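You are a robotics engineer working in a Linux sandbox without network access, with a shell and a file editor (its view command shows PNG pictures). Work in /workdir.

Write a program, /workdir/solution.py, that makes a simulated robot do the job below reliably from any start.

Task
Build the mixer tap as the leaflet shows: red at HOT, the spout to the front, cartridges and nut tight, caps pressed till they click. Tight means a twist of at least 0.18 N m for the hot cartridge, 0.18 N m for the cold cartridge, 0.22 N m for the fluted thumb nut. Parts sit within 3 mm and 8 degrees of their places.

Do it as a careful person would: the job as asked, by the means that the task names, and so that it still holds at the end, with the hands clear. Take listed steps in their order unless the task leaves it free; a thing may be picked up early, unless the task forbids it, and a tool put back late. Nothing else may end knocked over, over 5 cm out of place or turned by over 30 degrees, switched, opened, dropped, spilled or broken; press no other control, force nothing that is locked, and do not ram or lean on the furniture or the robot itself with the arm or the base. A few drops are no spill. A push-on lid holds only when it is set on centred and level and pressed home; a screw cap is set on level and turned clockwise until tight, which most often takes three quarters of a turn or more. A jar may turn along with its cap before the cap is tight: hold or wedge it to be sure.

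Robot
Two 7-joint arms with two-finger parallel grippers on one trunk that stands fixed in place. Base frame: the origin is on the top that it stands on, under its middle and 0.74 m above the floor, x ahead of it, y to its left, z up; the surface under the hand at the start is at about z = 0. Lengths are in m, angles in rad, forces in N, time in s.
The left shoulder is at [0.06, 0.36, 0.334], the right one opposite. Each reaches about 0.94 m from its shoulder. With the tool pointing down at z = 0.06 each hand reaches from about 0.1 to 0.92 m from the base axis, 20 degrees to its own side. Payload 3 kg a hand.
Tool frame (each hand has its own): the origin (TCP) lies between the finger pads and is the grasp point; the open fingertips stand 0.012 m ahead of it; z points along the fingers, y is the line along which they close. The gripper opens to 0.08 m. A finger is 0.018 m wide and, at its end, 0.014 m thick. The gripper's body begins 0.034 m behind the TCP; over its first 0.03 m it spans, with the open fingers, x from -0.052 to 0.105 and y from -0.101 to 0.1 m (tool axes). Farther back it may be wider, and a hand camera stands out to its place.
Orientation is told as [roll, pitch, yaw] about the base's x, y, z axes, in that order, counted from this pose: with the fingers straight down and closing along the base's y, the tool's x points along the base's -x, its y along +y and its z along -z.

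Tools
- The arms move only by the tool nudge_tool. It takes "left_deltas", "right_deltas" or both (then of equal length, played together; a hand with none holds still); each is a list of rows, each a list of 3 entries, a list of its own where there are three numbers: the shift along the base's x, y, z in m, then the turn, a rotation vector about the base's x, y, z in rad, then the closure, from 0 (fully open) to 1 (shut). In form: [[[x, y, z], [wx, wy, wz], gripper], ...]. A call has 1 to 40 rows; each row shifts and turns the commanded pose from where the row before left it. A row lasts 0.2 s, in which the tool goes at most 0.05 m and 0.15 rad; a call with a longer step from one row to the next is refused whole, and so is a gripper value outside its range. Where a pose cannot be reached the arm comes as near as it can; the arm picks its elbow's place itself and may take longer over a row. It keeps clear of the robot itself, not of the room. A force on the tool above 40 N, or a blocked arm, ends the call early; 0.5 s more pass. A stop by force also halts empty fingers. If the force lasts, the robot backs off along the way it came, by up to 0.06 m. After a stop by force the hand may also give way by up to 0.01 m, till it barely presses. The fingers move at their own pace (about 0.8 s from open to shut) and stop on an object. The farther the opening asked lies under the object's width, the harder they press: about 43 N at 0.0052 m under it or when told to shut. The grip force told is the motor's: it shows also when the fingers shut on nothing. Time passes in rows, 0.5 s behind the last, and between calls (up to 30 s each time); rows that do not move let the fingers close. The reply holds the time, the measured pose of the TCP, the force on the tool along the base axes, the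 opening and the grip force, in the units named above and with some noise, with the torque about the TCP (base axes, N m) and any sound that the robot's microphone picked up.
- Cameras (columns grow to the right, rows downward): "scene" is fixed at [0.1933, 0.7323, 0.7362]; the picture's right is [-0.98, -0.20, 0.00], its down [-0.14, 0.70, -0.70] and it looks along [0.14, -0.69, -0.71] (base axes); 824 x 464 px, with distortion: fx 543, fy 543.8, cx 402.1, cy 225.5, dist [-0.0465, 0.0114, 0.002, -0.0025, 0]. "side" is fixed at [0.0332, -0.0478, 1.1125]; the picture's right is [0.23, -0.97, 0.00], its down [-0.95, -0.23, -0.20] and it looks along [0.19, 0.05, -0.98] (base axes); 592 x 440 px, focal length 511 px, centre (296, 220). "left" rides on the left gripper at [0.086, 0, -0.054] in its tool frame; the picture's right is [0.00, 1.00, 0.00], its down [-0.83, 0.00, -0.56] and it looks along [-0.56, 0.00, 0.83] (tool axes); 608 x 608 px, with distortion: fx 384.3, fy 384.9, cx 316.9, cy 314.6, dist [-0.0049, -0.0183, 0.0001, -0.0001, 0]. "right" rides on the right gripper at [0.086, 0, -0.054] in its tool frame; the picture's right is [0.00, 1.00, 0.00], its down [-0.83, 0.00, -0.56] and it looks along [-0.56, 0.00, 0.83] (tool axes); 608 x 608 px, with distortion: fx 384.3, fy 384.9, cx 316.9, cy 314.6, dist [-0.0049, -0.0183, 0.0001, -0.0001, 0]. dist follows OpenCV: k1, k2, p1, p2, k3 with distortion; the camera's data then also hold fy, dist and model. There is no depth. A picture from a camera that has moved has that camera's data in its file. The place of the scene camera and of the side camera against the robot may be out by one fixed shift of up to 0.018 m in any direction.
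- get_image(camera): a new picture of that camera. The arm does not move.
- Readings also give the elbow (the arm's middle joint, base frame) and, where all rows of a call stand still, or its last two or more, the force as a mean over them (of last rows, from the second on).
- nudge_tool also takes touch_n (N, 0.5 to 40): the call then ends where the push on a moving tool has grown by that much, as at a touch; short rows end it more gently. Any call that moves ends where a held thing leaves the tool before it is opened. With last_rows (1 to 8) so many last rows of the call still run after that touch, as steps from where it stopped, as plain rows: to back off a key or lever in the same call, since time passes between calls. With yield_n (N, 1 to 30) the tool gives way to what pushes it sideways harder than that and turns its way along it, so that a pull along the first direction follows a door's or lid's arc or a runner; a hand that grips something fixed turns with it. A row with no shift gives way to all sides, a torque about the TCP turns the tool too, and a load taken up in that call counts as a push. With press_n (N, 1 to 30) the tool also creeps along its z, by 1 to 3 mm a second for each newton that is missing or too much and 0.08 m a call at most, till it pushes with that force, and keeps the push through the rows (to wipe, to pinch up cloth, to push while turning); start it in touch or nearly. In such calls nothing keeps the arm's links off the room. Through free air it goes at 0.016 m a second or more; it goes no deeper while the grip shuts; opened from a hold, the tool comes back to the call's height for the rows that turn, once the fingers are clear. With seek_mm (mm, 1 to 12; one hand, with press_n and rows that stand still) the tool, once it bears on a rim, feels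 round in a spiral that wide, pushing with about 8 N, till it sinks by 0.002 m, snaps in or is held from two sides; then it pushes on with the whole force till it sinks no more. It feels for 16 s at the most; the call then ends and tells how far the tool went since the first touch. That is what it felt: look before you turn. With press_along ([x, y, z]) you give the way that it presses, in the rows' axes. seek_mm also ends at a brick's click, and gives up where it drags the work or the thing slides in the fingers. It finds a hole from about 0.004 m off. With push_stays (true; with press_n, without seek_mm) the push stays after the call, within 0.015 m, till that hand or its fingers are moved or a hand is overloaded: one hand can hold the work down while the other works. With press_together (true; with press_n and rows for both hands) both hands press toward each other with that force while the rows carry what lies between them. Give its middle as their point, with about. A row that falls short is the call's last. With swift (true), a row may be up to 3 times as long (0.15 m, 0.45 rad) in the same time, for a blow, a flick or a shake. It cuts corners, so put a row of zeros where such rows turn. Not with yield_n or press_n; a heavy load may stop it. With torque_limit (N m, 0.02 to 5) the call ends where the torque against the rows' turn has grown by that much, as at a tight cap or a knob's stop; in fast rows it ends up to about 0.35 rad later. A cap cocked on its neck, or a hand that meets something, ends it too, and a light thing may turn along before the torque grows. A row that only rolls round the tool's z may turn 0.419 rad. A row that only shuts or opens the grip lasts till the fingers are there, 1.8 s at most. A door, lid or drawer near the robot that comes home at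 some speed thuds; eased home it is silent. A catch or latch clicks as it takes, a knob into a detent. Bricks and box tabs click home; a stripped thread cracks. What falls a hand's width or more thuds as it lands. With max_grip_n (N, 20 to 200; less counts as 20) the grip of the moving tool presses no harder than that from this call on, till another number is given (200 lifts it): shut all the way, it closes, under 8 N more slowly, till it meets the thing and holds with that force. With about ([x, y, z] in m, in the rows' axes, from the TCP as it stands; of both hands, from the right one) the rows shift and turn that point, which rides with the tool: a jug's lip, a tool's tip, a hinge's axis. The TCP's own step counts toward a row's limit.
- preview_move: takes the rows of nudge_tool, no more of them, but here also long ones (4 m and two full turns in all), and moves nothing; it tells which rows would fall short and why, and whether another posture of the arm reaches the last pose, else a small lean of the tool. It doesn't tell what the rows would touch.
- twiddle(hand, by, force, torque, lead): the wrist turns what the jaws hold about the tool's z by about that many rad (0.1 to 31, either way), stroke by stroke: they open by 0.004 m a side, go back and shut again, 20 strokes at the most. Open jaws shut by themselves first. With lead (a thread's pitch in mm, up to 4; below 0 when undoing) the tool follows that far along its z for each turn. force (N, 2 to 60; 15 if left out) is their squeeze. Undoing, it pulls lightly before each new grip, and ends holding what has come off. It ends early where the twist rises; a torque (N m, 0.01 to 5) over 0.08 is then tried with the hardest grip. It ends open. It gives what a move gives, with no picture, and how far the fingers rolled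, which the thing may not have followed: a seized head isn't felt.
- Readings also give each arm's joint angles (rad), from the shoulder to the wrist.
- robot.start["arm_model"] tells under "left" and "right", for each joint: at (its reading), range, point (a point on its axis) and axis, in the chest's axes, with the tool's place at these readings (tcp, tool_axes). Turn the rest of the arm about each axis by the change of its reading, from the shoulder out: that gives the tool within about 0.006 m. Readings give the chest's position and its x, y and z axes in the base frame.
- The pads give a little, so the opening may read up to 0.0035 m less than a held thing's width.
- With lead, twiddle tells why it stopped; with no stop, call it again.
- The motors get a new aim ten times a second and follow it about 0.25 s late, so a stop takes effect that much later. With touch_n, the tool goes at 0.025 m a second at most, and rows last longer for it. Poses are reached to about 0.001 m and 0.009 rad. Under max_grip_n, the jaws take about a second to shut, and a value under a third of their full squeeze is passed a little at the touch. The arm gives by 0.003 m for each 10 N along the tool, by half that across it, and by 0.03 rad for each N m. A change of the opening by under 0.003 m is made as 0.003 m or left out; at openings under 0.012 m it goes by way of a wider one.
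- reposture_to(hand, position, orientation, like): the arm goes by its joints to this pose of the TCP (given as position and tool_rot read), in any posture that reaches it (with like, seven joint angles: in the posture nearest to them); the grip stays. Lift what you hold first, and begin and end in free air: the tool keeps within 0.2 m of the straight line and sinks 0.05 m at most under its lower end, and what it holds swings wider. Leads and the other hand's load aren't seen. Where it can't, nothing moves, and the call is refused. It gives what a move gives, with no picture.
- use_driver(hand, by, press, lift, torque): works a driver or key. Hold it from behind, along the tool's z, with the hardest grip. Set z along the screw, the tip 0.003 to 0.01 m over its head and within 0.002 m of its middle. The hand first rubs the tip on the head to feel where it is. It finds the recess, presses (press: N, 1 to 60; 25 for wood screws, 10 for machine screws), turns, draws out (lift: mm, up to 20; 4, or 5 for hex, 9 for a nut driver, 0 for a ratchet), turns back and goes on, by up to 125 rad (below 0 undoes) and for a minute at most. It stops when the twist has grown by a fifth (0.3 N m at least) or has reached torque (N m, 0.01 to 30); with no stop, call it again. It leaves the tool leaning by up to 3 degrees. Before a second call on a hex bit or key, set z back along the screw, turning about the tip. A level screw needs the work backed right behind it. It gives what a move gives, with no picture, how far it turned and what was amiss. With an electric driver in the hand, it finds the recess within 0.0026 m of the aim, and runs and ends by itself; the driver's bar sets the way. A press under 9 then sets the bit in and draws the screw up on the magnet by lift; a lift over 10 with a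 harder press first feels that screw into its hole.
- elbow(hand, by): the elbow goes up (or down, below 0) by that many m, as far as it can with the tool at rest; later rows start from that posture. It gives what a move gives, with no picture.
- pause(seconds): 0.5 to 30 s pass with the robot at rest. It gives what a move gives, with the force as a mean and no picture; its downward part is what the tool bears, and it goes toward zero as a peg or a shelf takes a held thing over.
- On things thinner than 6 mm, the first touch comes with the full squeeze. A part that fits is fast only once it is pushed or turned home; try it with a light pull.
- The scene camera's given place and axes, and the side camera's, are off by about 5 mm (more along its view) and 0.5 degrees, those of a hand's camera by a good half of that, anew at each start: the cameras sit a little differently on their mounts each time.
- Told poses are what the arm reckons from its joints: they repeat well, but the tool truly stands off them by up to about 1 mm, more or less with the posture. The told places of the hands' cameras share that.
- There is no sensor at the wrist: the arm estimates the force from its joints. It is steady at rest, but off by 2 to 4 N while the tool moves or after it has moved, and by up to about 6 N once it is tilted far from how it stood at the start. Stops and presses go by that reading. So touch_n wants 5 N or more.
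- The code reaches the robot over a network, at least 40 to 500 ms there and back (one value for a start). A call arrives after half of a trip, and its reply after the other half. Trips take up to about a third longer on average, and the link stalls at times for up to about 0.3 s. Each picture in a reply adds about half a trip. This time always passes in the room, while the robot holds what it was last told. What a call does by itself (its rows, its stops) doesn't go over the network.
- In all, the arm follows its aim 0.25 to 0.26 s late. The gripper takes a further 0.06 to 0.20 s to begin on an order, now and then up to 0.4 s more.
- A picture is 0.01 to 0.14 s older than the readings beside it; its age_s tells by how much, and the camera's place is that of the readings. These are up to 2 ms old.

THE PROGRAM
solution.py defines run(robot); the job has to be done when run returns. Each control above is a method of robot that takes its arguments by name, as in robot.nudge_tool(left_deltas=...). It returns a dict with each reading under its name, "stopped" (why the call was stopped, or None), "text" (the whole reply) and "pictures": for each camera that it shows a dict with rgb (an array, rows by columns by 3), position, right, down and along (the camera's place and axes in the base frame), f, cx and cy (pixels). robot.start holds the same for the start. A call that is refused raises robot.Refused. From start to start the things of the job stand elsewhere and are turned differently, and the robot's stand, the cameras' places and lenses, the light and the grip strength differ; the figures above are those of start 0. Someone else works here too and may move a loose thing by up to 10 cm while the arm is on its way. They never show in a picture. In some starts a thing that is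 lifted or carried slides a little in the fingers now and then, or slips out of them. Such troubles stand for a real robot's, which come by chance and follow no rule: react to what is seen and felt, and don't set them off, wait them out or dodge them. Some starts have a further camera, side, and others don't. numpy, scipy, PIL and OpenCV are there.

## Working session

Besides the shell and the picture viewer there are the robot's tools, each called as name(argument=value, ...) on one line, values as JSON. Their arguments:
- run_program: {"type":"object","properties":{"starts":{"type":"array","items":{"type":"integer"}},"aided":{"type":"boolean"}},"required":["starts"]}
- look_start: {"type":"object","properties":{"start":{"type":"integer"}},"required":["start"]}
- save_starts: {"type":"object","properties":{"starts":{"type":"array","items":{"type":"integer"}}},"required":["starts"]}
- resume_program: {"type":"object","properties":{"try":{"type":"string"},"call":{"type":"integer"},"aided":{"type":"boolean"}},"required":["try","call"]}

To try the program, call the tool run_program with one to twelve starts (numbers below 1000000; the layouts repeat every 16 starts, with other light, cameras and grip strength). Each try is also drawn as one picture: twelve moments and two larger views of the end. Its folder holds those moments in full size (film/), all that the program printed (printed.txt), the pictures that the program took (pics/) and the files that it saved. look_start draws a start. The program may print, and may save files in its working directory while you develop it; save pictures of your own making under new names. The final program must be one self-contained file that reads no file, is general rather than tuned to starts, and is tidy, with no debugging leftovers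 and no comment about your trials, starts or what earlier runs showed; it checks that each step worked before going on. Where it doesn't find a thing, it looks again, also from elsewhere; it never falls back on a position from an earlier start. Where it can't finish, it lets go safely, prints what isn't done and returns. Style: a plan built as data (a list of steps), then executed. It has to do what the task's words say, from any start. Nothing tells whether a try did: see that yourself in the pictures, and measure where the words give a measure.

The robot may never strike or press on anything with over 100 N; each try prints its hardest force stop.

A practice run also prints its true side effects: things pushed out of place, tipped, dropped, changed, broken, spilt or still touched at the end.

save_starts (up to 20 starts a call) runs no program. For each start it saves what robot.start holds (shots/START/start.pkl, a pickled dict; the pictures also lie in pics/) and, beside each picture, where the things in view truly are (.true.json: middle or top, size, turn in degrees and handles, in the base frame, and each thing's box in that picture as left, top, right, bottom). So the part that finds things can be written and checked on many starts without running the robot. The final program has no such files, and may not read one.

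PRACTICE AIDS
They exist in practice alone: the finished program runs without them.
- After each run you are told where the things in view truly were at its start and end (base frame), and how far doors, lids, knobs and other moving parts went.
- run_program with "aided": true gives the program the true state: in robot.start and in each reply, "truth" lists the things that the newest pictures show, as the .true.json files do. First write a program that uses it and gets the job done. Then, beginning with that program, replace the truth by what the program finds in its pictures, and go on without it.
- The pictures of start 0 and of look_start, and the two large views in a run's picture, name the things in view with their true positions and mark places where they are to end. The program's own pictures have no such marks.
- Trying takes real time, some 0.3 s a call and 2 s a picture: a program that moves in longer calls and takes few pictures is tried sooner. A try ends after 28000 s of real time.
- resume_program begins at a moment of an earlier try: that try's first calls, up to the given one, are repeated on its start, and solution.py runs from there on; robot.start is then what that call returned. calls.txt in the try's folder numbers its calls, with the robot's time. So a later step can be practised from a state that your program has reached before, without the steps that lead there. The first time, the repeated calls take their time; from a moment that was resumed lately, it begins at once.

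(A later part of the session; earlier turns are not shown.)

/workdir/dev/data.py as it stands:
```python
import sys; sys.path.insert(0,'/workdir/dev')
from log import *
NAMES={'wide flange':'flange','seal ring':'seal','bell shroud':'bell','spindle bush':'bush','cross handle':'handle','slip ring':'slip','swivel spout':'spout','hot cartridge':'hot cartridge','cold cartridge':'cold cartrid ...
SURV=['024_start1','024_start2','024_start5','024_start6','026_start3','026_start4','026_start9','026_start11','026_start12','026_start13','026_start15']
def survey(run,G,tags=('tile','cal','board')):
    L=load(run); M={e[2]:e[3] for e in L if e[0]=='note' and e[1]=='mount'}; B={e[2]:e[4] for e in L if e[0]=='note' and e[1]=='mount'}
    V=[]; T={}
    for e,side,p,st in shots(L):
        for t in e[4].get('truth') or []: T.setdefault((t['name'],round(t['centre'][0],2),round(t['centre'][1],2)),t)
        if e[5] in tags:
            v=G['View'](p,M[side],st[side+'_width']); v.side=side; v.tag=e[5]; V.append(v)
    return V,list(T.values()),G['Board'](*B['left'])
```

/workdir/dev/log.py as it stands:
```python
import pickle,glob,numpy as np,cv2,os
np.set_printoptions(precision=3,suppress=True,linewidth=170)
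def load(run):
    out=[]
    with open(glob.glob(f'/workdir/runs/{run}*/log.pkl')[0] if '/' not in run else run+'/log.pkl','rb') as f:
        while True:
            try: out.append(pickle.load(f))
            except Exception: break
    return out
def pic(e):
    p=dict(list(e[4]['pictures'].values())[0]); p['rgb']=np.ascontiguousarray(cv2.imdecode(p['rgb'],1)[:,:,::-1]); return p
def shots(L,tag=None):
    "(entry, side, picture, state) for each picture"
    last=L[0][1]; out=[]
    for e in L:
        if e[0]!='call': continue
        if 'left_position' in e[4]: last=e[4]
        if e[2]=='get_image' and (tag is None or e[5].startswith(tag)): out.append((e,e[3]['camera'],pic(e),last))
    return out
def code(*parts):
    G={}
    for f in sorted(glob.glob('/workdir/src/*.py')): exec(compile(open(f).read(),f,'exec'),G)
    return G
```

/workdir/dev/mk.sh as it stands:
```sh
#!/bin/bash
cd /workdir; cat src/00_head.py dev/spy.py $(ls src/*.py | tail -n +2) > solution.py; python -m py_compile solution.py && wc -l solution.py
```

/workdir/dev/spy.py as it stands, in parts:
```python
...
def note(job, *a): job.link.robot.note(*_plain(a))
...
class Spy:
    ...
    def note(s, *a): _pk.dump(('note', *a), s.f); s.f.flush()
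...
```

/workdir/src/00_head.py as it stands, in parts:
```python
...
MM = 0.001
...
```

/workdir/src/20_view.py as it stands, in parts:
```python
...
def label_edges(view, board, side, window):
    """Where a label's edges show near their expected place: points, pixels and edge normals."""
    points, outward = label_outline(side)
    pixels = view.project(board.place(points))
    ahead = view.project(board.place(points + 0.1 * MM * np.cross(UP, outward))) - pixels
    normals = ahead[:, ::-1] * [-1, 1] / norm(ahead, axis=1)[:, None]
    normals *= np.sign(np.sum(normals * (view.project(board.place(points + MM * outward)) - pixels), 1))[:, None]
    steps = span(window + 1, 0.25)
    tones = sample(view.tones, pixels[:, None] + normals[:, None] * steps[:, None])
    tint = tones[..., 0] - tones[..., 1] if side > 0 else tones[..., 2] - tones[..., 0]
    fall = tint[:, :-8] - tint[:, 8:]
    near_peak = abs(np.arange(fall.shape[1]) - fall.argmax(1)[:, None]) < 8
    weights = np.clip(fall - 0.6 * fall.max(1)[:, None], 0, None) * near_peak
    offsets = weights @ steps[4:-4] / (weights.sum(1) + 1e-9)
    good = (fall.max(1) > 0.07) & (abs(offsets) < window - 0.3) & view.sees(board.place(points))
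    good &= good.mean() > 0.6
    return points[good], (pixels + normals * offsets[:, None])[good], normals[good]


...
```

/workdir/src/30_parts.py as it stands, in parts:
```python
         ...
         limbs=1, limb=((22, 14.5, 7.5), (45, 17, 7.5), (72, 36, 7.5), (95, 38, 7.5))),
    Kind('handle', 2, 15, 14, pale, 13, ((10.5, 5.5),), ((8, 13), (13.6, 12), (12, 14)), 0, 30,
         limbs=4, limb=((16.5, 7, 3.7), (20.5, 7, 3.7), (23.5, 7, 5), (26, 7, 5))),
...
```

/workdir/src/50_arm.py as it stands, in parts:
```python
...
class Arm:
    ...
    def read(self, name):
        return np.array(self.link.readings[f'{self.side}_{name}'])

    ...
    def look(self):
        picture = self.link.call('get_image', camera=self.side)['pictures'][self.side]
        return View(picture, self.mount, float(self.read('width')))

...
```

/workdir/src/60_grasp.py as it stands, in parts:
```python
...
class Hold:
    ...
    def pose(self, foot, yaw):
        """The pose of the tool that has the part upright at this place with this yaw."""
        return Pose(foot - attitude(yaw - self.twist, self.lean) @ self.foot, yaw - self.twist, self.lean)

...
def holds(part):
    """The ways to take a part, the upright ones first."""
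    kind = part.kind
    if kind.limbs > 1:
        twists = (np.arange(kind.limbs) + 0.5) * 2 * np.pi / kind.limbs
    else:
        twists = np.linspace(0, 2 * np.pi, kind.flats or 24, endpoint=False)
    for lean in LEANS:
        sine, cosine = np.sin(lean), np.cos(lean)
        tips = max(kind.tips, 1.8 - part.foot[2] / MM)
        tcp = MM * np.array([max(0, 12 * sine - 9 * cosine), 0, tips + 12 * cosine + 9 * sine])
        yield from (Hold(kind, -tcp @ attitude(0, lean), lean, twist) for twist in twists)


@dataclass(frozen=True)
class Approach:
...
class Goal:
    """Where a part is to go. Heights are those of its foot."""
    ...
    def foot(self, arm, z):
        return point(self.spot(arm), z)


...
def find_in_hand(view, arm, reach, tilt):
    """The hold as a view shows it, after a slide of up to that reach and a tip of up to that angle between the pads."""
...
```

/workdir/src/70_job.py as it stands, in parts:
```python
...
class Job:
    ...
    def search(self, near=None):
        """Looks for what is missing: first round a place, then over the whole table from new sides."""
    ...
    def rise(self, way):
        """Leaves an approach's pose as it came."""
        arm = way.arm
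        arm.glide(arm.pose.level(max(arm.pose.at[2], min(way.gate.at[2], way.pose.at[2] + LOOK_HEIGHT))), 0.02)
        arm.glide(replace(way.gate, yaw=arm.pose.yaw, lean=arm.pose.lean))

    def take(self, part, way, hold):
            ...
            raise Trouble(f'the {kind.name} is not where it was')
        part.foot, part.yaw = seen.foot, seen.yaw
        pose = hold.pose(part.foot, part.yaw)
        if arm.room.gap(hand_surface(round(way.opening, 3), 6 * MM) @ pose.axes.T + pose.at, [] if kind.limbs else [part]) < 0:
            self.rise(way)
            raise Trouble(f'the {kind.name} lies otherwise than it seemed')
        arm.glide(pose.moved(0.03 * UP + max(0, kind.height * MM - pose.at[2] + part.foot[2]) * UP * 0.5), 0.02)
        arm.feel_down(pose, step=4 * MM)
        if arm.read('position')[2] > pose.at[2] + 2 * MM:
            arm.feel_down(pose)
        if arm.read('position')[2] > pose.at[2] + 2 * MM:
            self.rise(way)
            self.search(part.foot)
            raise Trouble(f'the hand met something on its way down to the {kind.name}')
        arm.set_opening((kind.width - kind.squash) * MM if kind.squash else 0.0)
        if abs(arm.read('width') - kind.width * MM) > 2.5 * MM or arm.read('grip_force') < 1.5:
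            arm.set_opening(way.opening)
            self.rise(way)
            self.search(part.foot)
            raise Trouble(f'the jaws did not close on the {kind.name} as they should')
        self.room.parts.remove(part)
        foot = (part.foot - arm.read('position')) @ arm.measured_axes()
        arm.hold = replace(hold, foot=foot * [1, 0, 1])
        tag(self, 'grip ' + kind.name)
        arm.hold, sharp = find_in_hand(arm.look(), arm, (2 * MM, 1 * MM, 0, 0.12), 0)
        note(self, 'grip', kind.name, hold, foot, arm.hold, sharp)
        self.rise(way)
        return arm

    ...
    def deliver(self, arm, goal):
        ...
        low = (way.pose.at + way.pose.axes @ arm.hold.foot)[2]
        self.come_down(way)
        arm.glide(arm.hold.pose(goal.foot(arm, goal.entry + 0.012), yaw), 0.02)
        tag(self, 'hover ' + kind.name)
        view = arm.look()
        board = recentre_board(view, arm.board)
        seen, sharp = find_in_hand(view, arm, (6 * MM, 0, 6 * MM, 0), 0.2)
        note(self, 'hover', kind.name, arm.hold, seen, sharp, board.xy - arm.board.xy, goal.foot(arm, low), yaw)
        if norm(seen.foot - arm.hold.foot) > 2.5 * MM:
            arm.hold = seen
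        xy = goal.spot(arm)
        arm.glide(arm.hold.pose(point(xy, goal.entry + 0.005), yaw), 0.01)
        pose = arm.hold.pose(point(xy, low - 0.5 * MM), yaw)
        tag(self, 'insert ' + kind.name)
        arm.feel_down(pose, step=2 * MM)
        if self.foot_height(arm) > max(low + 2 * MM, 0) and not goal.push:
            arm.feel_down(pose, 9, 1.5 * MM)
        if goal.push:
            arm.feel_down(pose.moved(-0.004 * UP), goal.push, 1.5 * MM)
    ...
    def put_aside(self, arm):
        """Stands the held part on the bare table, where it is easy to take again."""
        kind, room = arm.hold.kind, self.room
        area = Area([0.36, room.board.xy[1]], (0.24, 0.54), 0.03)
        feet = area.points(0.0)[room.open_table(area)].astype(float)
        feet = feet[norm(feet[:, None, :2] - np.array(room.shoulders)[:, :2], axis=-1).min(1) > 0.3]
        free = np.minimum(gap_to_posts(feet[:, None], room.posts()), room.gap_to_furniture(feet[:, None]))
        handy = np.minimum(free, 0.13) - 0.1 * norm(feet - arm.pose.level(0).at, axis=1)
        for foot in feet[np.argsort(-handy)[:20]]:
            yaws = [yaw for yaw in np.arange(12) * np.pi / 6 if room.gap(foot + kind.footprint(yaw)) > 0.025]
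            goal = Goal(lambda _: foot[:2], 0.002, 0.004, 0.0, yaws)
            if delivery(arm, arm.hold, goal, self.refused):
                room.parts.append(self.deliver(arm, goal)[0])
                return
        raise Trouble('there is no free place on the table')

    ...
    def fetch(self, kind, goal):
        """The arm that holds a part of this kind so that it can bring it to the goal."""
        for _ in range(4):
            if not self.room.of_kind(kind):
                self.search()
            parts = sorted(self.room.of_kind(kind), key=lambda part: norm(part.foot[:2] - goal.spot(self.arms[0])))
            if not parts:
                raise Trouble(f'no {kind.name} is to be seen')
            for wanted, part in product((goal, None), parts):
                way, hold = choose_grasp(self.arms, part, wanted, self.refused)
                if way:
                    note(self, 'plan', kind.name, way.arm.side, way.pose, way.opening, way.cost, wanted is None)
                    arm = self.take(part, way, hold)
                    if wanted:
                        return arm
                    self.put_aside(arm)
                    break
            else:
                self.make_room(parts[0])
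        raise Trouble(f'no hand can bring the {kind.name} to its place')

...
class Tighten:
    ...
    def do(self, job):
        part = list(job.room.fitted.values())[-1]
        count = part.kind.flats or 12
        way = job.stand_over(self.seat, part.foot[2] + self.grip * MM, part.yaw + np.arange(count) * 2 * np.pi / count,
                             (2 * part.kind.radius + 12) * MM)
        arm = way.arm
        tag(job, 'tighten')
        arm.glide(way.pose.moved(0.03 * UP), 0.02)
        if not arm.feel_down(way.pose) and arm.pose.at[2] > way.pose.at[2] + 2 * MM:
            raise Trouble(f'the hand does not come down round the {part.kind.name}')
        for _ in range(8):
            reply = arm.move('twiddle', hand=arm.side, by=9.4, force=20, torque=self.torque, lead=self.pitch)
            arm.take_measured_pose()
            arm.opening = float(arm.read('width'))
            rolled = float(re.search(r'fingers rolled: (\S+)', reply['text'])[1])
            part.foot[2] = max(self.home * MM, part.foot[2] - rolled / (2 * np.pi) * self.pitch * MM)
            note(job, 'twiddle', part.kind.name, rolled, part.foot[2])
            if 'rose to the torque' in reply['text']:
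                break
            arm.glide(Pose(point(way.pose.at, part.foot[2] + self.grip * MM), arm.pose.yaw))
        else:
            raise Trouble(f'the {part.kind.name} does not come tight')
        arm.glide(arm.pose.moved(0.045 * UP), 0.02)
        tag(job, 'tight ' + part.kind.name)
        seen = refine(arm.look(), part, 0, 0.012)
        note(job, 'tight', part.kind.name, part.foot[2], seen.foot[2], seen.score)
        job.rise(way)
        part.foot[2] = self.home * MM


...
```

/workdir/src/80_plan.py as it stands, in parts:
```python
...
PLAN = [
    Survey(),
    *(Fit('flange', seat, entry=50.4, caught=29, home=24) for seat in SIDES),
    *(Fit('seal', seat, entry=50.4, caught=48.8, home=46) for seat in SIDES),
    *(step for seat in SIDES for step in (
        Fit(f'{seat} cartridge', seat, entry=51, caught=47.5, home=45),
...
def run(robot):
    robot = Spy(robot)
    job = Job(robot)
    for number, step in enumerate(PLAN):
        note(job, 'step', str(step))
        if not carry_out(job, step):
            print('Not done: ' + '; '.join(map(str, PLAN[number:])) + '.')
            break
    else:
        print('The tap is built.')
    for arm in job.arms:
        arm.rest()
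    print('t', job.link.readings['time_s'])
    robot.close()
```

```bash
cd /workdir && cat > dev/held.py <<'E'
import sys; sys.path.insert(0,'/workdir/dev')
from data import *
from scipy.spatial.transform import Rotation as R
TN={'flange':'wide flange','seal':'seal ring','bell':'bell shroud','bush':'spindle bush','handle':'cross handle','slip ring':'slip ring','spout':'swivel spout','hot cartridge':'hot cartridge','cold cartridge':'cold cartridge','red cap':'index cap','blue cap':'index cap','nut':'fluted thumb nut'}
def held_truth(e,st,side,kind):
    tcp=np.array(st[side+'_position']); ax=R.from_euler('xyz',st[side+'_tool_rot']).as_matrix()@np.diag([-1.,1,-1])
    c=[t for t in e[4].get('truth') or [] if t['name']==TN[kind]]
    if not c: return None
    t=min(c,key=lambda t:np.linalg.norm(np.array(t['centre'])-tcp))
    if np.linalg.norm(np.array(t['centre'])-tcp)>0.08: return None
    return (np.array(t['centre'])-tcp)@ax*1000,t['tilt'],t
if __name__=='__main__':
  for run in sys.argv[1:]:
    L=load(run); last=L[0][1]; prev=None; print(run)
    for i,e in enumerate(L):
        if e[0]!='call': continue
        if 'left_position' in e[4]: last=e[4]
        if e[2]=='get_image' and e[5].startswith(('grip','hover')):
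            kind=e[5].split(' ',1)[1]; side=e[3]['camera']; h=held_truth(e,last,side,kind)
            if e[5].startswith('grip'): prev=h; continue
            if h is None or prev is None: continue
            n=[x for x in L[i+1:i+3] if x[0]=='note' and x[1]=='hover']
            s=''
            if n: a,b=n[0][3],n[0][4]; s=f"fit d {((b['foot']-a['foot'])*1000).round(1)} dlean {b['lean']-a['lean']:.2f} lean {a['lean']:.2f} sc {n[0][5]:.2f}"
            print(f' {e[1]} {kind:14s} grip {prev[0].round(1)} moved {(h[0]-prev[0]).round(1)} tilt {prev[1]}->{h[1]}',s)
E
python dev/held.py 028_start0 028_start3 028_start4 027_start0 027_start3 027_start4
```

```text
028_start0
 80 flange         grip [0.4 0.1 8.6] moved [ 1.   0.5 -0.1] tilt 0->0 fit d [-0.2  0.   0.2] dlean 0.00 lean 0.00 sc 0.42
 102 flange         grip [-1.5 -0.1 11.1] moved [ 0.5 -0.4 -0.1] tilt 0->0 fit d [0. 0. 0.] dlean 0.00 lean 0.20 sc 0.38
 124 seal           grip [-6.5  0.1 10.5] moved [ 0.7 -0.1  0.9] tilt 0->0 fit d [-2.7  0.   4.4] dlean -0.12 lean 0.50 sc 0.39
 145 seal           grip [-6.9 -0.2 11. ] moved [-1.1 -0.2 -0.2] tilt 0->0 fit d [ 0.3  0.  -0.3] dlean 0.20 lean 0.95 sc 0.40
 166 hot cartridge  grip [-0.5  0.   0.2] moved [ 0.7 -0.8  0.4] tilt 0->0 fit d [-0.9  0.   0.2] dlean 0.01 lean 0.35 sc 0.37
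 199 cold cartridge grip [ 2.5 -0.4  4. ] moved [ 0.8 -0.3 -0.4] tilt 0->0 fit d [-0.8  0.   0.8] dlean -0.00 lean 0.95 sc 0.45
 232 bell           grip [ 0.6 -0.6 19.5] moved [-0.4 -0.4  0.7] tilt 0->0 fit d [ 0.9  0.  -0.5] dlean -0.01 lean 0.00 sc 0.42
 255 bell           grip [ 0.9  0.7 18.2] moved [ 0.5 -0.6  0.1] tilt 0->0 fit d [-0.3  0.   0.3] dlean -0.00 lean 0.00 sc 0.45
 276 bush           grip [0.7 1.2 7.4] moved [-0.2 -2.6 -0.7] tilt 0->0 fit d [ 1.4  0.  -0.5] dlean -0.04 lean 0.00 sc 0.29
 300 bush           grip [-5.2  0.   9.8] moved [0.9 0.4 0.3] tilt 0->0 fit d [-4.8  0.   2.6] dlean 0.09 lean 0.95 sc 0.43
028_start3
 61 flange         grip [-2.  -0.2 10.8] moved [-0.4  0.3 -0.2] tilt 0->0 fit d [ 0.2  0.  -0.1] dlean 0.00 lean 0.20 sc 0.51
 83 flange         grip [-0.  -0.1  8.2] moved [-0.2 -0.  -0.6] tilt 0->0 fit d [ 1.   0.  -0.8] dlean 0.00 lean 0.00 sc 0.43
 105 seal           grip [-4.3  0.4 11.8] moved [-0.9 -0.1 -0. ] tilt 0->0 fit d [-1.6  0.   4.6] dlean -0.24 lean 0.35 sc 0.36
 127 seal           grip [-2.2 -0.1 11.4] moved [-0.7  0.4 -0.1] tilt 0->0 fit d [-0.   0.   3.8] dlean -0.07 lean 0.20 sc 0.34
 148 hot cartridge  grip [-1.1  0.7  0.9] moved [ 0.3 -0.9  0.1] tilt 0->0 fit d [-0.5  0.   0.2] dlean 0.00 lean 0.50 sc 0.35
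 181 cold cartridge grip [-1.2 -0.3 -0.2] moved [0.6 0.5 0.4] tilt 0->0 fit d [-1.1  0.  -0.1] dlean 0.01 lean 0.65 sc 0.34
 214 bell           grip [-0.4  0.4 18.8] moved [-0.1 -0.6  0.6] tilt 0->0 fit d [ 1.1  0.  -0.7] dlean 0.00 lean 0.00 sc 0.42
 236 bell           grip [-0.4  0.2 18.7] moved [ 0.2 -0.3  0.8] tilt 0->0 fit d [-0.6  0.   0.4] dlean 0.00 lean 0.00 sc 0.38
 260 bush           grip [-0.3 -0.   7.6] moved [-0.8 -0.5 -0.3] tilt 0->0 fit d [-0.2  0.   0.1] dlean 0.00 lean 0.00 sc 0.38
 284 bush           grip [-0.5  0.5  7.6] moved [-0.5 -0.8 -0. ] tilt 0->0 fit d [-5.  0.  3.] dlean 0.05 lean 0.00 sc 0.33
028_start4
 60 flange         grip [ 1.  -0.4  8.8] moved [-0.1  0.5  0.3] tilt 0->0 fit d [-0.2  0.   0.2] dlean 0.00 lean 0.00 sc 0.40
 81 flange         grip [0.2 0.  8.6] moved [ 0.2 -0.3  0.1] tilt 0->0 fit d [-0.4  0.   0.3] dlean 0.00 lean 0.00 sc 0.42
 103 seal           grip [1.  0.3 9. ] moved [-0.4  0.2  1. ] tilt 0->0 fit d [-3.2  0.   5.7] dlean -0.16 lean 0.00 sc 0.34
 125 seal           grip [-5.3  0.2 11.4] moved [1.3 0.2 0.9] tilt 1->0 fit d [-3.5  0.   5. ] dlean -0.01 lean 0.35 sc 0.42
 147 hot cartridge  grip [-1.5  0.2 -2.3] moved [ 1.   0.1 -0.4] tilt 0->0 fit d [-0.6  0.  -0.4] dlean 0.03 lean 0.00 sc 0.23
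 185 cold cartridge grip [ 1.3 -0.1  2.3] moved [-0.2  0.4 -0.2] tilt 0->0 fit d [ 0.2  0.  -0.5] dlean 0.01 lean 0.80 sc 0.37
 219 bell           grip [-0.4  0.5 18.5] moved [ 0.6 -0.6  0.6] tilt 0->0 fit d [-0.2  0.   0.2] dlean 0.00 lean 0.00 sc 0.43
 230 bell           grip [-0.4  0.5 18.5] moved [-1.  -0.2 -2.2] tilt 0->2 fit d [-0.4  0.  -2.3] dlean 0.01 lean 0.00 sc 0.39
 251 bell           grip [-1.   0.2 18.4] moved [-0.2 -0.4  0.1] tilt 0->0 fit d [0.2 0.  0. ] dlean -0.00 lean 0.00 sc 0.42
 262 bell           grip [-1.   0.2 18.4] moved [ 0.6 -0.2 -0.6] tilt 0->3 fit d [-1.5  0.  -1. ] dlean 0.04 lean 0.00 sc 0.40
 283 bell           grip [-0.2  0.5 18.6] moved [-0.8 -0.7  0.6] tilt 0->0 fit d [-0.1  0.   0.2] dlean -0.00 lean 0.00 sc 0.43
 294 bell           grip [-0.2  0.5 18.6] moved [-1.1  0.1 -0.5] tilt 0->2 fit d [-1.6  0.  -1. ] dlean 0.03 lean 0.00 sc 0.44
 315 bell           grip [-0.6  0.6 18.5] moved [-0.3 -0.7  0.4] tilt 0->1 fit d [ 0.1  0.  -0.1] dlean 0.00 lean 0.00 sc 0.43
 326 bell           grip [-0.6  0.6 18.5] moved [-0.1 -0.9 -0.9] tilt 0->2 fit d [ 1.4  0.  -1.5] dlean 0.01 lean 0.00 sc 0.41
 347 bell           grip [-0.5  0.1 18.5] moved [ 0.  -0.   0.3] tilt 0->0 fit d [0.1 0.  0. ] dlean -0.00 lean 0.00 sc 0.43
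 358 bell           grip [-0.5  0.1 18.5] moved [-0.9 -0.4 -0.7] tilt 0->2 fit d [ 0.1  0.  -0.8] dlean 0.01 lean 0.00 sc 0.43
 379 bell           grip [-1.6 -0.  18.9] moved [0.5 0.3 0. ] tilt 0->0 fit d [ 0.1  0.  -0.1] dlean 0.00 lean 0.00 sc 0.43
 390 bell           grip [-1.6 -0.  18.9] moved [0.6 0.2 0.1] tilt 0->1 fit d [ 0.2  0.  -0.7] dlean 0.01 lean 0.00 sc 0.43
 411 bell           grip [-0.9  0.5 18.6] moved [0.4 0.3 0.7] tilt 0->1 fit d [ 0.1  0.  -0. ] dlean 0.00 lean 0.00 sc 0.44
 422 bell           grip [-0.9  0.5 18.6] moved [-0.1 -0.1 -0.1] tilt 0->2 fit d [ 0.9  0.  -1.5] dlean 0.01 lean 0.00 sc 0.40
 443 bell           grip [-0.4 -0.4 18.5] moved [-0.3 -0.   0.9] tilt 0->0 fit d [0. 0. 0.] dlean 0.00 lean 0.00 sc 0.44
027_start0
027_start3
027_start4
```

```bash
cd /workdir && python - <<'E'
import re
def sub(f,a,b,n=1):
    s=open(f).read(); assert s.count(a)>=1,(f,a); open(f,'w').write(s.replace(a,b,n))
sub('src/30_parts.py',"((8, 13), (13.6, 12), (12, 14)), 0, 30,","((8, 13), (13.6, 12), (12, 14)), 0, 27.6,")
sub('src/60_grasp.py',"""        tips = max(kind.tips, 1.8 - part.foot[2] / MM)
""","""        tips = max(kind.tips, 1.8 - part.foot[2] / MM)
        if kind.limbs > 1 and lean:
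            if lean < 0.5:
                continue  # the fingertips would wedge on a spoke; leaned farther, their corners fit between two
            tips = 5.5
""")
sub('src/70_job.py',"""        if arm.read('position')[2] > pose.at[2] + 2 * MM:
            self.rise(way)
            self.search(part.foot)
""","""        if arm.read('position')[2] > pose.at[2] + 2 * MM:
            self.refused.append(way)
            self.rise(way)
            self.search(part.foot)
""")
sub('src/70_job.py',"""> 2.5 * MM or arm.read('grip_force') < 1.5:
""","""> 3 * MM or arm.read('grip_force') < 1.5:
            self.refused.append(way)
""")
sub('src/70_job.py',"""        arm.hold, sharp = find_in_hand(arm.look(), arm, (2 * MM, 1 * MM, 0, 0.12), 0)
        note(self, 'grip', kind.name, hold, foot, arm.hold, sharp)
""","""        seen, sharp = find_in_hand(arm.look(), arm, (2 * MM, 1 * MM, 0, 0.12), 0)
        note(self, 'grip', kind.name, arm.hold, foot, seen, sharp)
        arm.hold = replace(arm.hold, twist=seen.twist)
""")
sub('src/70_job.py',"""        if norm(seen.foot - arm.hold.foot) > 2.5 * MM:
            arm.hold = seen
""","")
sub('src/70_job.py',"Goal(lambda _: foot[:2], 0.002, 0.004, 0.0, yaws)","Goal(lambda _: foot[:2], 0.008, 0.012, 0.0, yaws)")
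sub('src/80_plan.py',"print('Not done: ' + '; '.join(map(str, PLAN[number:])) + '.')","print('Not done from', step)")
sub('src/80_plan.py',"range(8)","range(4)")
sub('src/20_view.py',"norm(ahead, axis=1)[:, None]","(norm(ahead, axis=1)[:, None] + 1e-9)")
E
grep -n "caught" src/*.py; dev/mk.sh
```

```text
src/60_grasp.py:76:    caught: float       # the highest at which it may be let go
src/60_grasp.py:91:    for z in np.linspace(goal.home, goal.caught - 0.7 * MM, 4):
src/60_grasp.py:96:            return replace(best, cost=best.cost + 0.3 * (z - goal.home) / (goal.caught - goal.home))
src/70_job.py:184:        if self.foot_height(arm) > goal.caught and not kind.squash:
src/70_job.py:191:        if height > goal.caught:
src/70_job.py:303:    caught: float
src/70_job.py:315:        goal = Goal(lambda arm: arm.board.seat(self.seat), self.entry * MM, self.caught * MM, self.home * MM, yaws, self.push)
src/80_plan.py:4:    *(Fit('flange', seat, entry=50.4, caught=29, home=24) for seat in SIDES),
src/80_plan.py:5:    *(Fit('seal', seat, entry=50.4, caught=48.8, home=46) for seat in SIDES),
src/80_plan.py:7:        Fit(f'{seat} cartridge', seat, entry=51, caught=47.5, home=45),
src/80_plan.py:9:    *(Fit('bell', seat, entry=97.7, caught=39, home=34) for seat in SIDES),
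src/80_plan.py:10:    *(Fit('bush', seat, entry=97.7, caught=84, home=77) for seat in SIDES),
src/80_plan.py:12:        Fit('handle', seat, entry=97.7, caught=87.8, home=85, push=14, yaw=0),
src/80_plan.py:15:        Fit(f'{colour} cap', seat, entry=97.7, caught=95, home=93, push=10),
src/80_plan.py:17:    Fit('slip ring', 'middle', entry=93.6, caught=72, home=40),
src/80_plan.py:18:    Fit('spout', 'middle', entry=93.6, caught=52, home=45, yaw=np.pi + 0.04),
src/80_plan.py:19:    Fit('slip ring', 'middle', entry=93.6, caught=80.8, home=77),
src/80_plan.py:20:    Fit('nut', 'middle', entry=93.6, caught=91.2, home=88.9),
1700 solution.py
```

run_program(starts=[0,1,2,5,6,7,8,9], aided=true)

```text
start 0: the program ran to its end; ended at 819 s after 397 calls; force stops 1, the hardest at 40 N; side effects: none; picture: runs/029_start0/film.png
truly, at the start (base frame, m): wide flange middle [0.416, 0.374, 0.005], turned -162.0 degrees; seal ring middle [0.239, 0.346, 0.027], turned -62.0 degrees; bell shroud middle [0.419, 0.202, 0.022], turned -146.0 degrees; spindle bush middle [0.091, 0.0, 0.006], turned 59.0 degrees; cross handle middle [0.122, 0.138, 0.007], turned 32.0 degrees; slip ring middle [0.289, 0.251, 0.027], turned -62.0 degrees; wide flange middle [0.325, -0.433, 0.005], turned 21.0 degrees; seal ring middle [0.17, -0.241, 0.027], turned -76.0 degrees; bell shroud middle [0.27, -0.125, 0.022], turned -177.0 degrees; spindle bush middle [0.291, -0.217, 0.006], turned -59.0 degrees; cross handle middle [0.456, 0.099, 0.007], turned -169.0 degrees; slip ring middle [0.196, -0.346, 0.027], turned -76.0 degrees; swivel spout middle [0.258, 0.068, 0.023], turned -168.0 degrees; hot cartridge middle [0.264, 0.299, 0.034], turned -62.0 degrees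; index cap middle [0.46, 0.308, 0.006], turned -88.0 degrees; cold cartridge middle [0.183, -0.293, 0.034], turned -76.0 degrees
truly, at the end (base frame, m): wide flange middle [0.369, 0.048, 0.029], turned 159.0 degrees; seal ring middle [0.369, 0.048, 0.049], turned 82.0 degrees; bell shroud middle [0.369, 0.048, 0.056], turned 115.0 degrees; spindle bush middle [0.37, -0.108, 0.083], turned -4.0 degrees; cross handle middle [0.37, 0.048, 0.084], turned -179.0 degrees; slip ring middle [0.289, 0.251, 0.027], turned -62.0 degrees; wide flange middle [0.369, -0.108, 0.029], turned 83.0 degrees; seal ring middle [0.369, -0.107, 0.049], turned 179.0 degrees; bell shroud middle [0.369, -0.108, 0.056], turned 83.0 degrees; spindle bush middle [0.37, 0.048, 0.083], turned 21.0 degrees; cross handle middle [0.456, 0.099, 0.007], turned -169.0 degrees; slip ring middle [0.196, -0.346, 0.027], turned -76.0 degrees; swivel spout middle [0.163, 0.047, 0.023], turned 120.0 degrees; hot cartridge middle [0.37, 0.048, 0.069], turned 4.0 degrees; index cap middle [0.46, 0.308, 0.006], turned -88.0 degrees; cold cartridge middle [0.37, -0.108, 0.069], turned -154.0 degrees
While trying to set the handle on the hot seat: the handle slipped out of the left hand.
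While trying to set the handle on the cold seat: no hand can get at the handle.
While trying to set the handle on the cold seat: no hand can get at the handle.
While trying to set the handle on the cold seat: no hand can get at the handle.
While trying to set the handle on the cold seat: no hand can get at the handle.
Not done from set the handle on the cold seat
t 819.2
real 834 cpu 82

start 1: the program ran to its end; ended at 1272 s after 545 calls; force stops 1, the hardest at 40 N; side effects: none; picture: runs/029_start1/film.png
truly, at the start (base frame, m): wide flange middle [0.416, 0.026, 0.005], turned -61.0 degrees; seal ring middle [0.185, 0.449, 0.027], turned -78.0 degrees; bell shroud middle [0.293, 0.319, 0.022], turned 133.0 degrees; spindle bush middle [0.386, 0.534, 0.006], turned -176.0 degrees; cross handle middle [0.475, 0.321, 0.007], turned -102.0 degrees; slip ring middle [0.206, 0.343, 0.027], turned -78.0 degrees; wide flange middle [0.207, 0.019, 0.005], turned 70.0 degrees; seal ring middle [0.124, -0.1, 0.027], turned -109.0 degrees; bell shroud middle [0.442, -0.232, 0.022], turned -176.0 degrees; spindle bush middle [0.495, -0.135, 0.006], turned 115.0 degrees; cross handle middle [0.294, -0.14, 0.007], turned -155.0 degrees; slip ring middle [0.089, -0.203, 0.027], turned -109.0 degrees; swivel spout middle [0.148, 0.17, 0.023], turned -173.0 degrees; hot cartridge middle [0.196, 0.396, 0.034], turned -78.0 degrees; index cap middle [0.283, 0.41, 0.006], turned -97.0 degrees; cold cartridge middle [0.106, -0.152, 0.034], turned -109.0 degrees
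truly, at the end (base frame, m): wide flange middle [0.32, 0.148, 0.029], turned -102.0 degrees; seal ring middle [0.319, -0.008, 0.049], turned 119.0 degrees; bell shroud middle [0.319, 0.147, 0.056], turned 104.0 degrees; spindle bush middle [0.32, -0.008, 0.083], turned -136.0 degrees; cross handle middle [0.32, 0.148, 0.084], turned -178.0 degrees; slip ring middle [0.32, 0.069, 0.043], turned -78.0 degrees; wide flange middle [0.319, -0.008, 0.029], turned -165.0 degrees; seal ring middle [0.319, 0.148, 0.049], turned -81.0 degrees; bell shroud middle [0.32, -0.009, 0.056], turned -15.0 degrees; spindle bush middle [0.32, 0.148, 0.083], turned 32.0 degrees; cross handle middle [0.32, -0.008, 0.084], turned 0.0 degrees; slip ring middle [0.32, 0.07, 0.079], turned 174.0 degrees; swivel spout middle [0.27, 0.07, 0.068], turned -91.0 degrees; hot cartridge middle [0.32, 0.148, 0.069], turned -116.0 degrees; index cap middle [0.32, 0.148, 0.098], turned -157.0 degrees; cold cartridge middle [0.32, -0.008, 0.069], turned -176.0 degrees
While trying to set the flange on the cold seat: the flange is not where it was.
The tap is built.
t 1272.1
real 1279 cpu 98

start 2: the program ran to its end; ended at 952 s after 437 calls; force stops 0; side effects: none; picture: runs/029_start2/film.png
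truly, at the start (base frame, m): wide flange middle [0.484, 0.1, 0.005], turned 91.0 degrees; seal ring middle [0.148, 0.223, 0.027], turned -76.0 degrees; bell shroud middle [0.382, 0.192, 0.022], turned -78.0 degrees; spindle bush middle [0.433, 0.367, 0.006], turned -112.0 degrees; cross handle middle [0.321, 0.318, 0.007], turned 42.0 degrees; slip ring middle [0.174, 0.118, 0.027], turned -76.0 degrees; wide flange middle [0.039, -0.156, 0.005], turned -95.0 degrees; seal ring middle [0.359, -0.318, 0.027], turned -100.0 degrees; bell shroud middle [0.514, 0.021, 0.022], turned 45.0 degrees; spindle bush middle [0.26, -0.383, 0.006], turned -67.0 degrees; cross handle middle [0.421, -0.235, 0.007], turned -103.0 degrees; slip ring middle [0.341, -0.424, 0.027], turned -100.0 degrees; swivel spout middle [0.266, -0.036, 0.023], turned 8.0 degrees; hot cartridge middle [0.161, 0.171, 0.034], turned -76.0 degrees; index cap middle [0.309, 0.175, 0.006], turned -96.0 degrees; cold cartridge middle [0.35, -0.371, 0.034], turned -100.0 degrees
truly, at the end (base frame, m): wide flange middle [0.37, 0.049, 0.029], turned -109.0 degrees; seal ring middle [0.37, -0.108, 0.049], turned -100.0 degrees; bell shroud middle [0.369, 0.047, 0.056], turned -57.0 degrees; spindle bush middle [0.433, 0.367, 0.006], turned -112.0 degrees; cross handle middle [0.321, 0.318, 0.007], turned 42.0 degrees; slip ring middle [0.174, 0.118, 0.027], turned -76.0 degrees; wide flange middle [0.369, -0.108, 0.029], turned 148.0 degrees; seal ring middle [0.369, 0.048, 0.049], turned -41.0 degrees; bell shroud middle [0.522, 0.522, 0.021], turned -86.0 degrees; spindle bush middle [0.26, -0.383, 0.006], turned -67.0 degrees; cross handle middle [0.421, -0.235, 0.007], turned -103.0 degrees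; slip ring middle [0.341, -0.424, 0.027], turned -100.0 degrees; swivel spout middle [0.266, -0.036, 0.023], turned 8.0 degrees; hot cartridge middle [0.37, 0.048, 0.069], turned 24.0 degrees; index cap middle [0.309, 0.175, 0.006], turned -96.0 degrees; cold cartridge middle [0.37, -0.108, 0.069], turned -76.0 degrees
While trying to set the flange on the cold seat: the left arm finds no clear way.
While trying to set the flange on the cold seat: the left arm finds no clear way.
While trying to set the flange on the cold seat: the flange slipped out of the right hand.
While trying to set the bell on the cold seat: the bell slipped out of the right hand.
While trying to set the bell on the cold seat: no bell is to be seen.
While trying to set the bell on the cold seat: no bell is to be seen.
While trying to set the bell on the cold seat: no bell is to be seen.
Not done from set the bell on the cold seat
t 952.0
real 923 cpu 121

start 5: the program ran to its end; ended at 940 s after 329 calls; force stops 13, the hardest at 166 N; side effects: mx spout is still touched; picture: runs/029_start5/film.png
truly, at the start (base frame, m): wide flange middle [0.171, 0.204, 0.005], turned 156.0 degrees; seal ring middle [0.177, 0.513, 0.027], turned -80.0 degrees; bell shroud middle [0.61, 0.438, 0.022], turned -27.0 degrees; spindle bush middle [0.184, 0.317, 0.006], turned 105.0 degrees; cross handle middle [0.186, 0.625, 0.007], turned 39.0 degrees; slip ring middle [0.197, 0.407, 0.027], turned -80.0 degrees; wide flange middle [0.517, 0.111, 0.005], turned 136.0 degrees; seal ring middle [0.241, -0.081, 0.027], turned -93.0 degrees; bell shroud middle [0.368, -0.206, 0.022], turned 93.0 degrees; spindle bush middle [0.351, -0.11, 0.006], turned -149.0 degrees; cross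 handle middle [0.11, -0.024, 0.007], turned -108.0 degrees; slip ring middle [0.235, -0.189, 0.027], turned -93.0 degrees; swivel spout middle [0.261, 0.273, 0.023], turned -161.0 degrees; hot cartridge middle [0.187, 0.46, 0.034], turned -80.0 degrees; index cap middle [0.464, 0.431, 0.006], turned 58.0 degrees; cold cartridge middle [0.238, -0.135, 0.034], turned -93.0 degrees
truly, at the end (base frame, m): wide flange middle [0.369, 0.092, 0.029], turned -24.0 degrees; seal ring middle [0.369, 0.248, 0.049], turned -60.0 degrees; bell shroud middle [0.37, 0.248, 0.056], turned -8.0 degrees; spindle bush middle [0.184, 0.317, 0.006], turned 105.0 degrees; cross handle middle [0.186, 0.625, 0.007], turned 39.0 degrees; slip ring middle [0.197, 0.407, 0.027], turned -80.0 degrees; wide flange middle [0.369, 0.248, 0.029], turned -5.0 degrees; seal ring middle [0.37, 0.092, 0.049], turned -160.0 degrees; bell shroud middle [0.37, 0.092, 0.056], turned -48.0 degrees; spindle bush middle [0.37, 0.248, 0.083], turned -89.0 degrees; cross handle middle [0.11, -0.024, 0.007], turned -108.0 degrees; slip ring middle [0.235, -0.189, 0.027], turned -93.0 degrees; swivel spout middle [0.405, -0.325, 0.644], turned -136.0 degrees; hot cartridge middle [0.37, 0.248, 0.069], turned -117.0 degrees; index cap middle [0.464, 0.431, 0.006], turned 58.0 degrees; cold cartridge middle [0.37, 0.092, 0.069], turned -75.0 degrees
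While trying to set the flange on the cold seat: the jaws did not close on the flange as they should.
While trying to tighten the part on the hot seat: the hot cartridge does not come tight.
While trying to set the bush on the cold seat: there is no free place on the table.
While trying to set the bush on the cold seat: there is no free place on the table.
While trying to set the bush on the cold seat: there is no free place on the table.
While trying to set the bush on the cold seat: there is no free place on the table.
Not done from set the bush on the cold seat
t 940.2
real 916 cpu 107

start 6: the program ran to its end; ended at 1261 s after 540 calls; force stops 1, the hardest at 40 N; side effects: none; picture: runs/029_start6/film.png
truly, at the start (base frame, m): wide flange middle [0.089, -0.06, 0.005], turned 22.0 degrees; seal ring middle [0.262, 0.041, 0.027], turned -58.0 degrees; bell shroud middle [0.35, 0.212, 0.022], turned 37.0 degrees; spindle bush middle [0.396, 0.033, 0.006], turned 159.0 degrees; cross handle middle [0.154, 0.128, 0.007], turned -114.0 degrees; slip ring middle [0.319, -0.051, 0.027], turned -58.0 degrees; wide flange middle [0.509, -0.31, 0.005], turned 3.0 degrees; seal ring middle [0.145, -0.471, 0.027], turned -60.0 degrees; bell shroud middle [0.538, -0.496, 0.022], turned -91.0 degrees; spindle bush middle [0.295, -0.251, 0.006], turned 46.0 degrees; cross handle middle [0.494, -0.103, 0.007], turned -5.0 degrees; slip ring middle [0.199, -0.565, 0.027], turned -60.0 degrees; swivel spout middle [0.212, -0.244, 0.023], turned -23.0 degrees; hot cartridge middle [0.29, -0.005, 0.034], turned -58.0 degrees; index cap middle [0.275, 0.11, 0.006], turned 27.0 degrees; cold cartridge middle [0.172, -0.518, 0.034], turned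 -60.0 degrees
truly, at the end (base frame, m): wide flange middle [0.37, -0.308, 0.029], turned 22.0 degrees; seal ring middle [0.369, -0.152, 0.049], turned 60.0 degrees; bell shroud middle [0.369, -0.151, 0.056], turned -22.0 degrees; cross handle middle [0.37, -0.308, 0.084], turned 1.0 degrees; slip ring middle [0.37, -0.23, 0.043], turned -103.0 degrees; wide flange middle [0.369, -0.152, 0.029], turned 63.0 degrees; bell shroud middle [0.369, -0.308, 0.056], turned -51.0 degrees; cross handle middle [0.37, -0.152, 0.084], turned 178.0 degrees; slip ring middle [0.371, -0.23, 0.079], turned 36.0 degrees; swivel spout middle [0.32, -0.225, 0.068], turned -97.0 degrees; hot cartridge middle [0.37, -0.152, 0.069], turned 164.0 degrees; index cap middle [0.37, -0.152, 0.098], turned 88.0 degrees; index cap middle [0.37, -0.308, 0.097], turned 111.0 degrees; fluted thumb nut middle [0.37, -0.23, 0.092], turned 71.0 degrees
The tap is built.
t 1260.9
real 1274 cpu 85

start 7: the program ran to its end; ended at 1372 s after 536 calls; force stops 1, the hardest at 40 N; side effects: none; picture: runs/029_start7/film.png
truly, at the start (base frame, m): wide flange middle [0.604, 0.269, 0.005], turned -113.0 degrees; seal ring middle [0.332, 0.317, 0.027], turned -101.0 degrees; bell shroud middle [0.474, 0.06, 0.022], turned 34.0 degrees; spindle bush middle [0.281, 0.388, 0.006], turned 38.0 degrees; cross handle middle [0.472, 0.183, 0.007], turned 170.0 degrees; slip ring middle [0.31, 0.211, 0.027], turned -101.0 degrees; wide flange middle [0.152, -0.026, 0.005], turned 122.0 degrees; seal ring middle [0.334, -0.294, 0.027], turned -83.0 degrees; bell shroud middle [0.459, -0.181, 0.022], turned 135.0 degrees; spindle bush middle [0.213, -0.186, 0.006], turned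 87.0 degrees; cross handle middle [0.44, -0.296, 0.007], turned -113.0 degrees; slip ring middle [0.347, -0.401, 0.027], turned -83.0 degrees; swivel spout middle [0.281, -0.001, 0.023], turned -4.0 degrees; hot cartridge middle [0.321, 0.264, 0.034], turned -101.0 degrees; index cap middle [0.41, 0.291, 0.006], turned -101.0 degrees; cold cartridge middle [0.341, -0.348, 0.034], turned -83.0 degrees
truly, at the end (base frame, m): wide flange middle [0.369, -0.108, 0.029], turned -172.0 degrees; seal ring middle [0.37, 0.048, 0.049], turned -79.0 degrees; bell shroud middle [0.369, 0.048, 0.056], turned 153.0 degrees; spindle bush middle [0.37, -0.108, 0.083], turned -22.0 degrees; cross handle middle [0.371, 0.048, 0.084], turned 91.0 degrees; slip ring middle [0.37, -0.03, 0.043], turned 39.0 degrees; wide flange middle [0.369, 0.048, 0.029], turned -18.0 degrees; seal ring middle [0.369, -0.108, 0.049], turned 142.0 degrees; bell shroud middle [0.369, -0.108, 0.056], turned -45.0 degrees; spindle bush middle [0.37, 0.048, 0.083], turned -132.0 degrees; cross handle middle [0.371, -0.109, 0.084], turned -89.0 degrees; slip ring middle [0.371, -0.03, 0.079], turned -26.0 degrees; swivel spout middle [0.32, -0.028, 0.068], turned -93.0 degrees; hot cartridge middle [0.37, 0.048, 0.069], turned -15.0 degrees; index cap middle [0.37, 0.048, 0.098], turned -178.0 degrees; cold cartridge middle [0.37, -0.108, 0.069], turned 65.0 degrees
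While trying to tighten the part on the middle seat: the nut does not come tight.
The tap is built.
t 1371.6
real 1510 cpu 61

start 8: the program ran to its end; ended at 1283 s after 559 calls; force stops 0; side effects: none; picture: runs/029_start8/film.png
truly, at the start (base frame, m): wide flange middle [0.49, 0.123, 0.005], turned -44.0 degrees; seal ring middle [0.191, 0.401, 0.027], turned -67.0 degrees; bell shroud middle [0.621, 0.4, 0.022], turned -36.0 degrees; spindle bush middle [0.375, 0.293, 0.006], turned -75.0 degrees; cross handle middle [0.217, 0.554, 0.007], turned -147.0 degrees; slip ring middle [0.234, 0.302, 0.027], turned -67.0 degrees; wide flange middle [0.482, 0.297, 0.005], turned 15.0 degrees; seal ring middle [0.167, -0.007, 0.027], turned -100.0 degrees; bell shroud middle [0.227, -0.288, 0.022], turned -129.0 degrees; spindle bush middle [0.382, -0.079, 0.006], turned 17.0 degrees; cross handle middle [0.495, -0.152, 0.007], turned -100.0 degrees; slip ring middle [0.148, -0.114, 0.027], turned -100.0 degrees; swivel spout middle [0.244, 0.172, 0.023], turned -7.0 degrees; hot cartridge middle [0.212, 0.352, 0.034], turned -67.0 degrees; index cap middle [0.477, 0.397, 0.006], turned 52.0 degrees; cold cartridge middle [0.158, -0.06, 0.034], turned -100.0 degrees
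truly, at the end (base frame, m): wide flange middle [0.369, 0.198, 0.029], turned -63.0 degrees; seal ring middle [0.37, 0.198, 0.049], turned -14.0 degrees; bell shroud middle [0.369, 0.198, 0.056], turned -55.0 degrees; spindle bush middle [0.37, 0.198, 0.083], turned 49.0 degrees; cross handle middle [0.37, 0.198, 0.084], turned 91.0 degrees; slip ring middle [0.37, 0.119, 0.043], turned -42.0 degrees; wide flange middle [0.369, 0.042, 0.029], turned -24.0 degrees; bell shroud middle [0.369, 0.042, 0.056], turned -168.0 degrees; cross handle middle [0.37, 0.041, 0.084], turned -2.0 degrees; slip ring middle [0.371, 0.12, 0.079], turned -126.0 degrees; swivel spout middle [0.32, 0.121, 0.068], turned -92.0 degrees; hot cartridge middle [0.37, 0.198, 0.069], turned -56.0 degrees; index cap middle [0.37, 0.198, 0.098], turned -8.0 degrees; index cap middle [0.37, 0.042, 0.098], turned -128.0 degrees; fluted thumb nut middle [0.37, 0.12, 0.092], turned -153.0 degrees
While trying to set the handle on the hot seat: the jaws did not close on the handle as they should.
The tap is built.
t 1282.6
real 1309 cpu 92

start 9: the program ran to its end; ended at 542 s after 278 calls; force stops 3, the hardest at 50 N; side effects: none; picture: runs/029_start9/film.png
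truly, at the start (base frame, m): wide flange middle [0.38, 0.299, 0.005], turned 111.0 degrees; seal ring middle [0.252, 0.405, 0.027], turned -70.0 degrees; bell shroud middle [0.493, 0.202, 0.022], turned 119.0 degrees; spindle bush middle [0.478, 0.461, 0.006], turned -91.0 degrees; cross handle middle [0.053, 0.215, 0.007], turned -93.0 degrees; slip ring middle [0.289, 0.304, 0.027], turned -70.0 degrees; wide flange middle [0.158, 0.122, 0.005], turned -34.0 degrees; seal ring middle [0.277, -0.206, 0.027], turned -123.0 degrees; bell shroud middle [0.515, -0.243, 0.022], turned 115.0 degrees; spindle bush middle [0.469, -0.18, 0.006], turned 151.0 degrees; cross handle middle [0.489, -0.032, 0.007], turned -111.0 degrees; slip ring middle [0.218, -0.297, 0.027], turned -123.0 degrees; swivel spout middle [0.257, 0.152, 0.023], turned -7.0 degrees; hot cartridge middle [0.271, 0.355, 0.034], turned -70.0 degrees; index cap middle [0.445, 0.304, 0.006], turned -52.0 degrees; cold cartridge middle [0.248, -0.251, 0.034], turned -123.0 degrees
truly, at the end (base frame, m): wide flange middle [0.369, 0.148, 0.029], turned -161.0 degrees; seal ring middle [0.37, 0.148, 0.049], turned -160.0 degrees; bell shroud middle [0.493, 0.202, 0.022], turned 119.0 degrees; spindle bush middle [0.478, 0.461, 0.006], turned -91.0 degrees; cross handle middle [0.053, 0.215, 0.007], turned -93.0 degrees; slip ring middle [0.289, 0.304, 0.027], turned -70.0 degrees; wide flange middle [0.369, -0.008, 0.029], turned -34.0 degrees; seal ring middle [0.37, -0.008, 0.049], turned -47.0 degrees; bell shroud middle [0.515, -0.243, 0.022], turned 115.0 degrees; spindle bush middle [0.469, -0.18, 0.006], turned 151.0 degrees; cross handle middle [0.489, -0.032, 0.007], turned -111.0 degrees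; slip ring middle [0.218, -0.297, 0.027], turned -123.0 degrees; swivel spout middle [0.257, 0.152, 0.023], turned -7.0 degrees; hot cartridge middle [0.37, 0.148, 0.074], turned -97.0 degrees; index cap middle [0.445, 0.304, 0.006], turned -52.0 degrees; cold cartridge middle [0.248, -0.251, 0.034], turned -123.0 degrees
While trying to set the flange on the hot seat: the flange slipped out of the right hand.
While trying to set the hot cartridge on the hot seat: the hot cartridge did not go onto its place.
While trying to set the hot cartridge on the hot seat: the hot cartridge slipped out of the left hand.
While trying to set the hot cartridge on the hot seat: no hot cartridge is to be seen.
While trying to set the hot cartridge on the hot seat: no hot cartridge is to be seen.
Not done from set the hot cartridge on the hot seat
t 541.5
real 540 cpu 82
```

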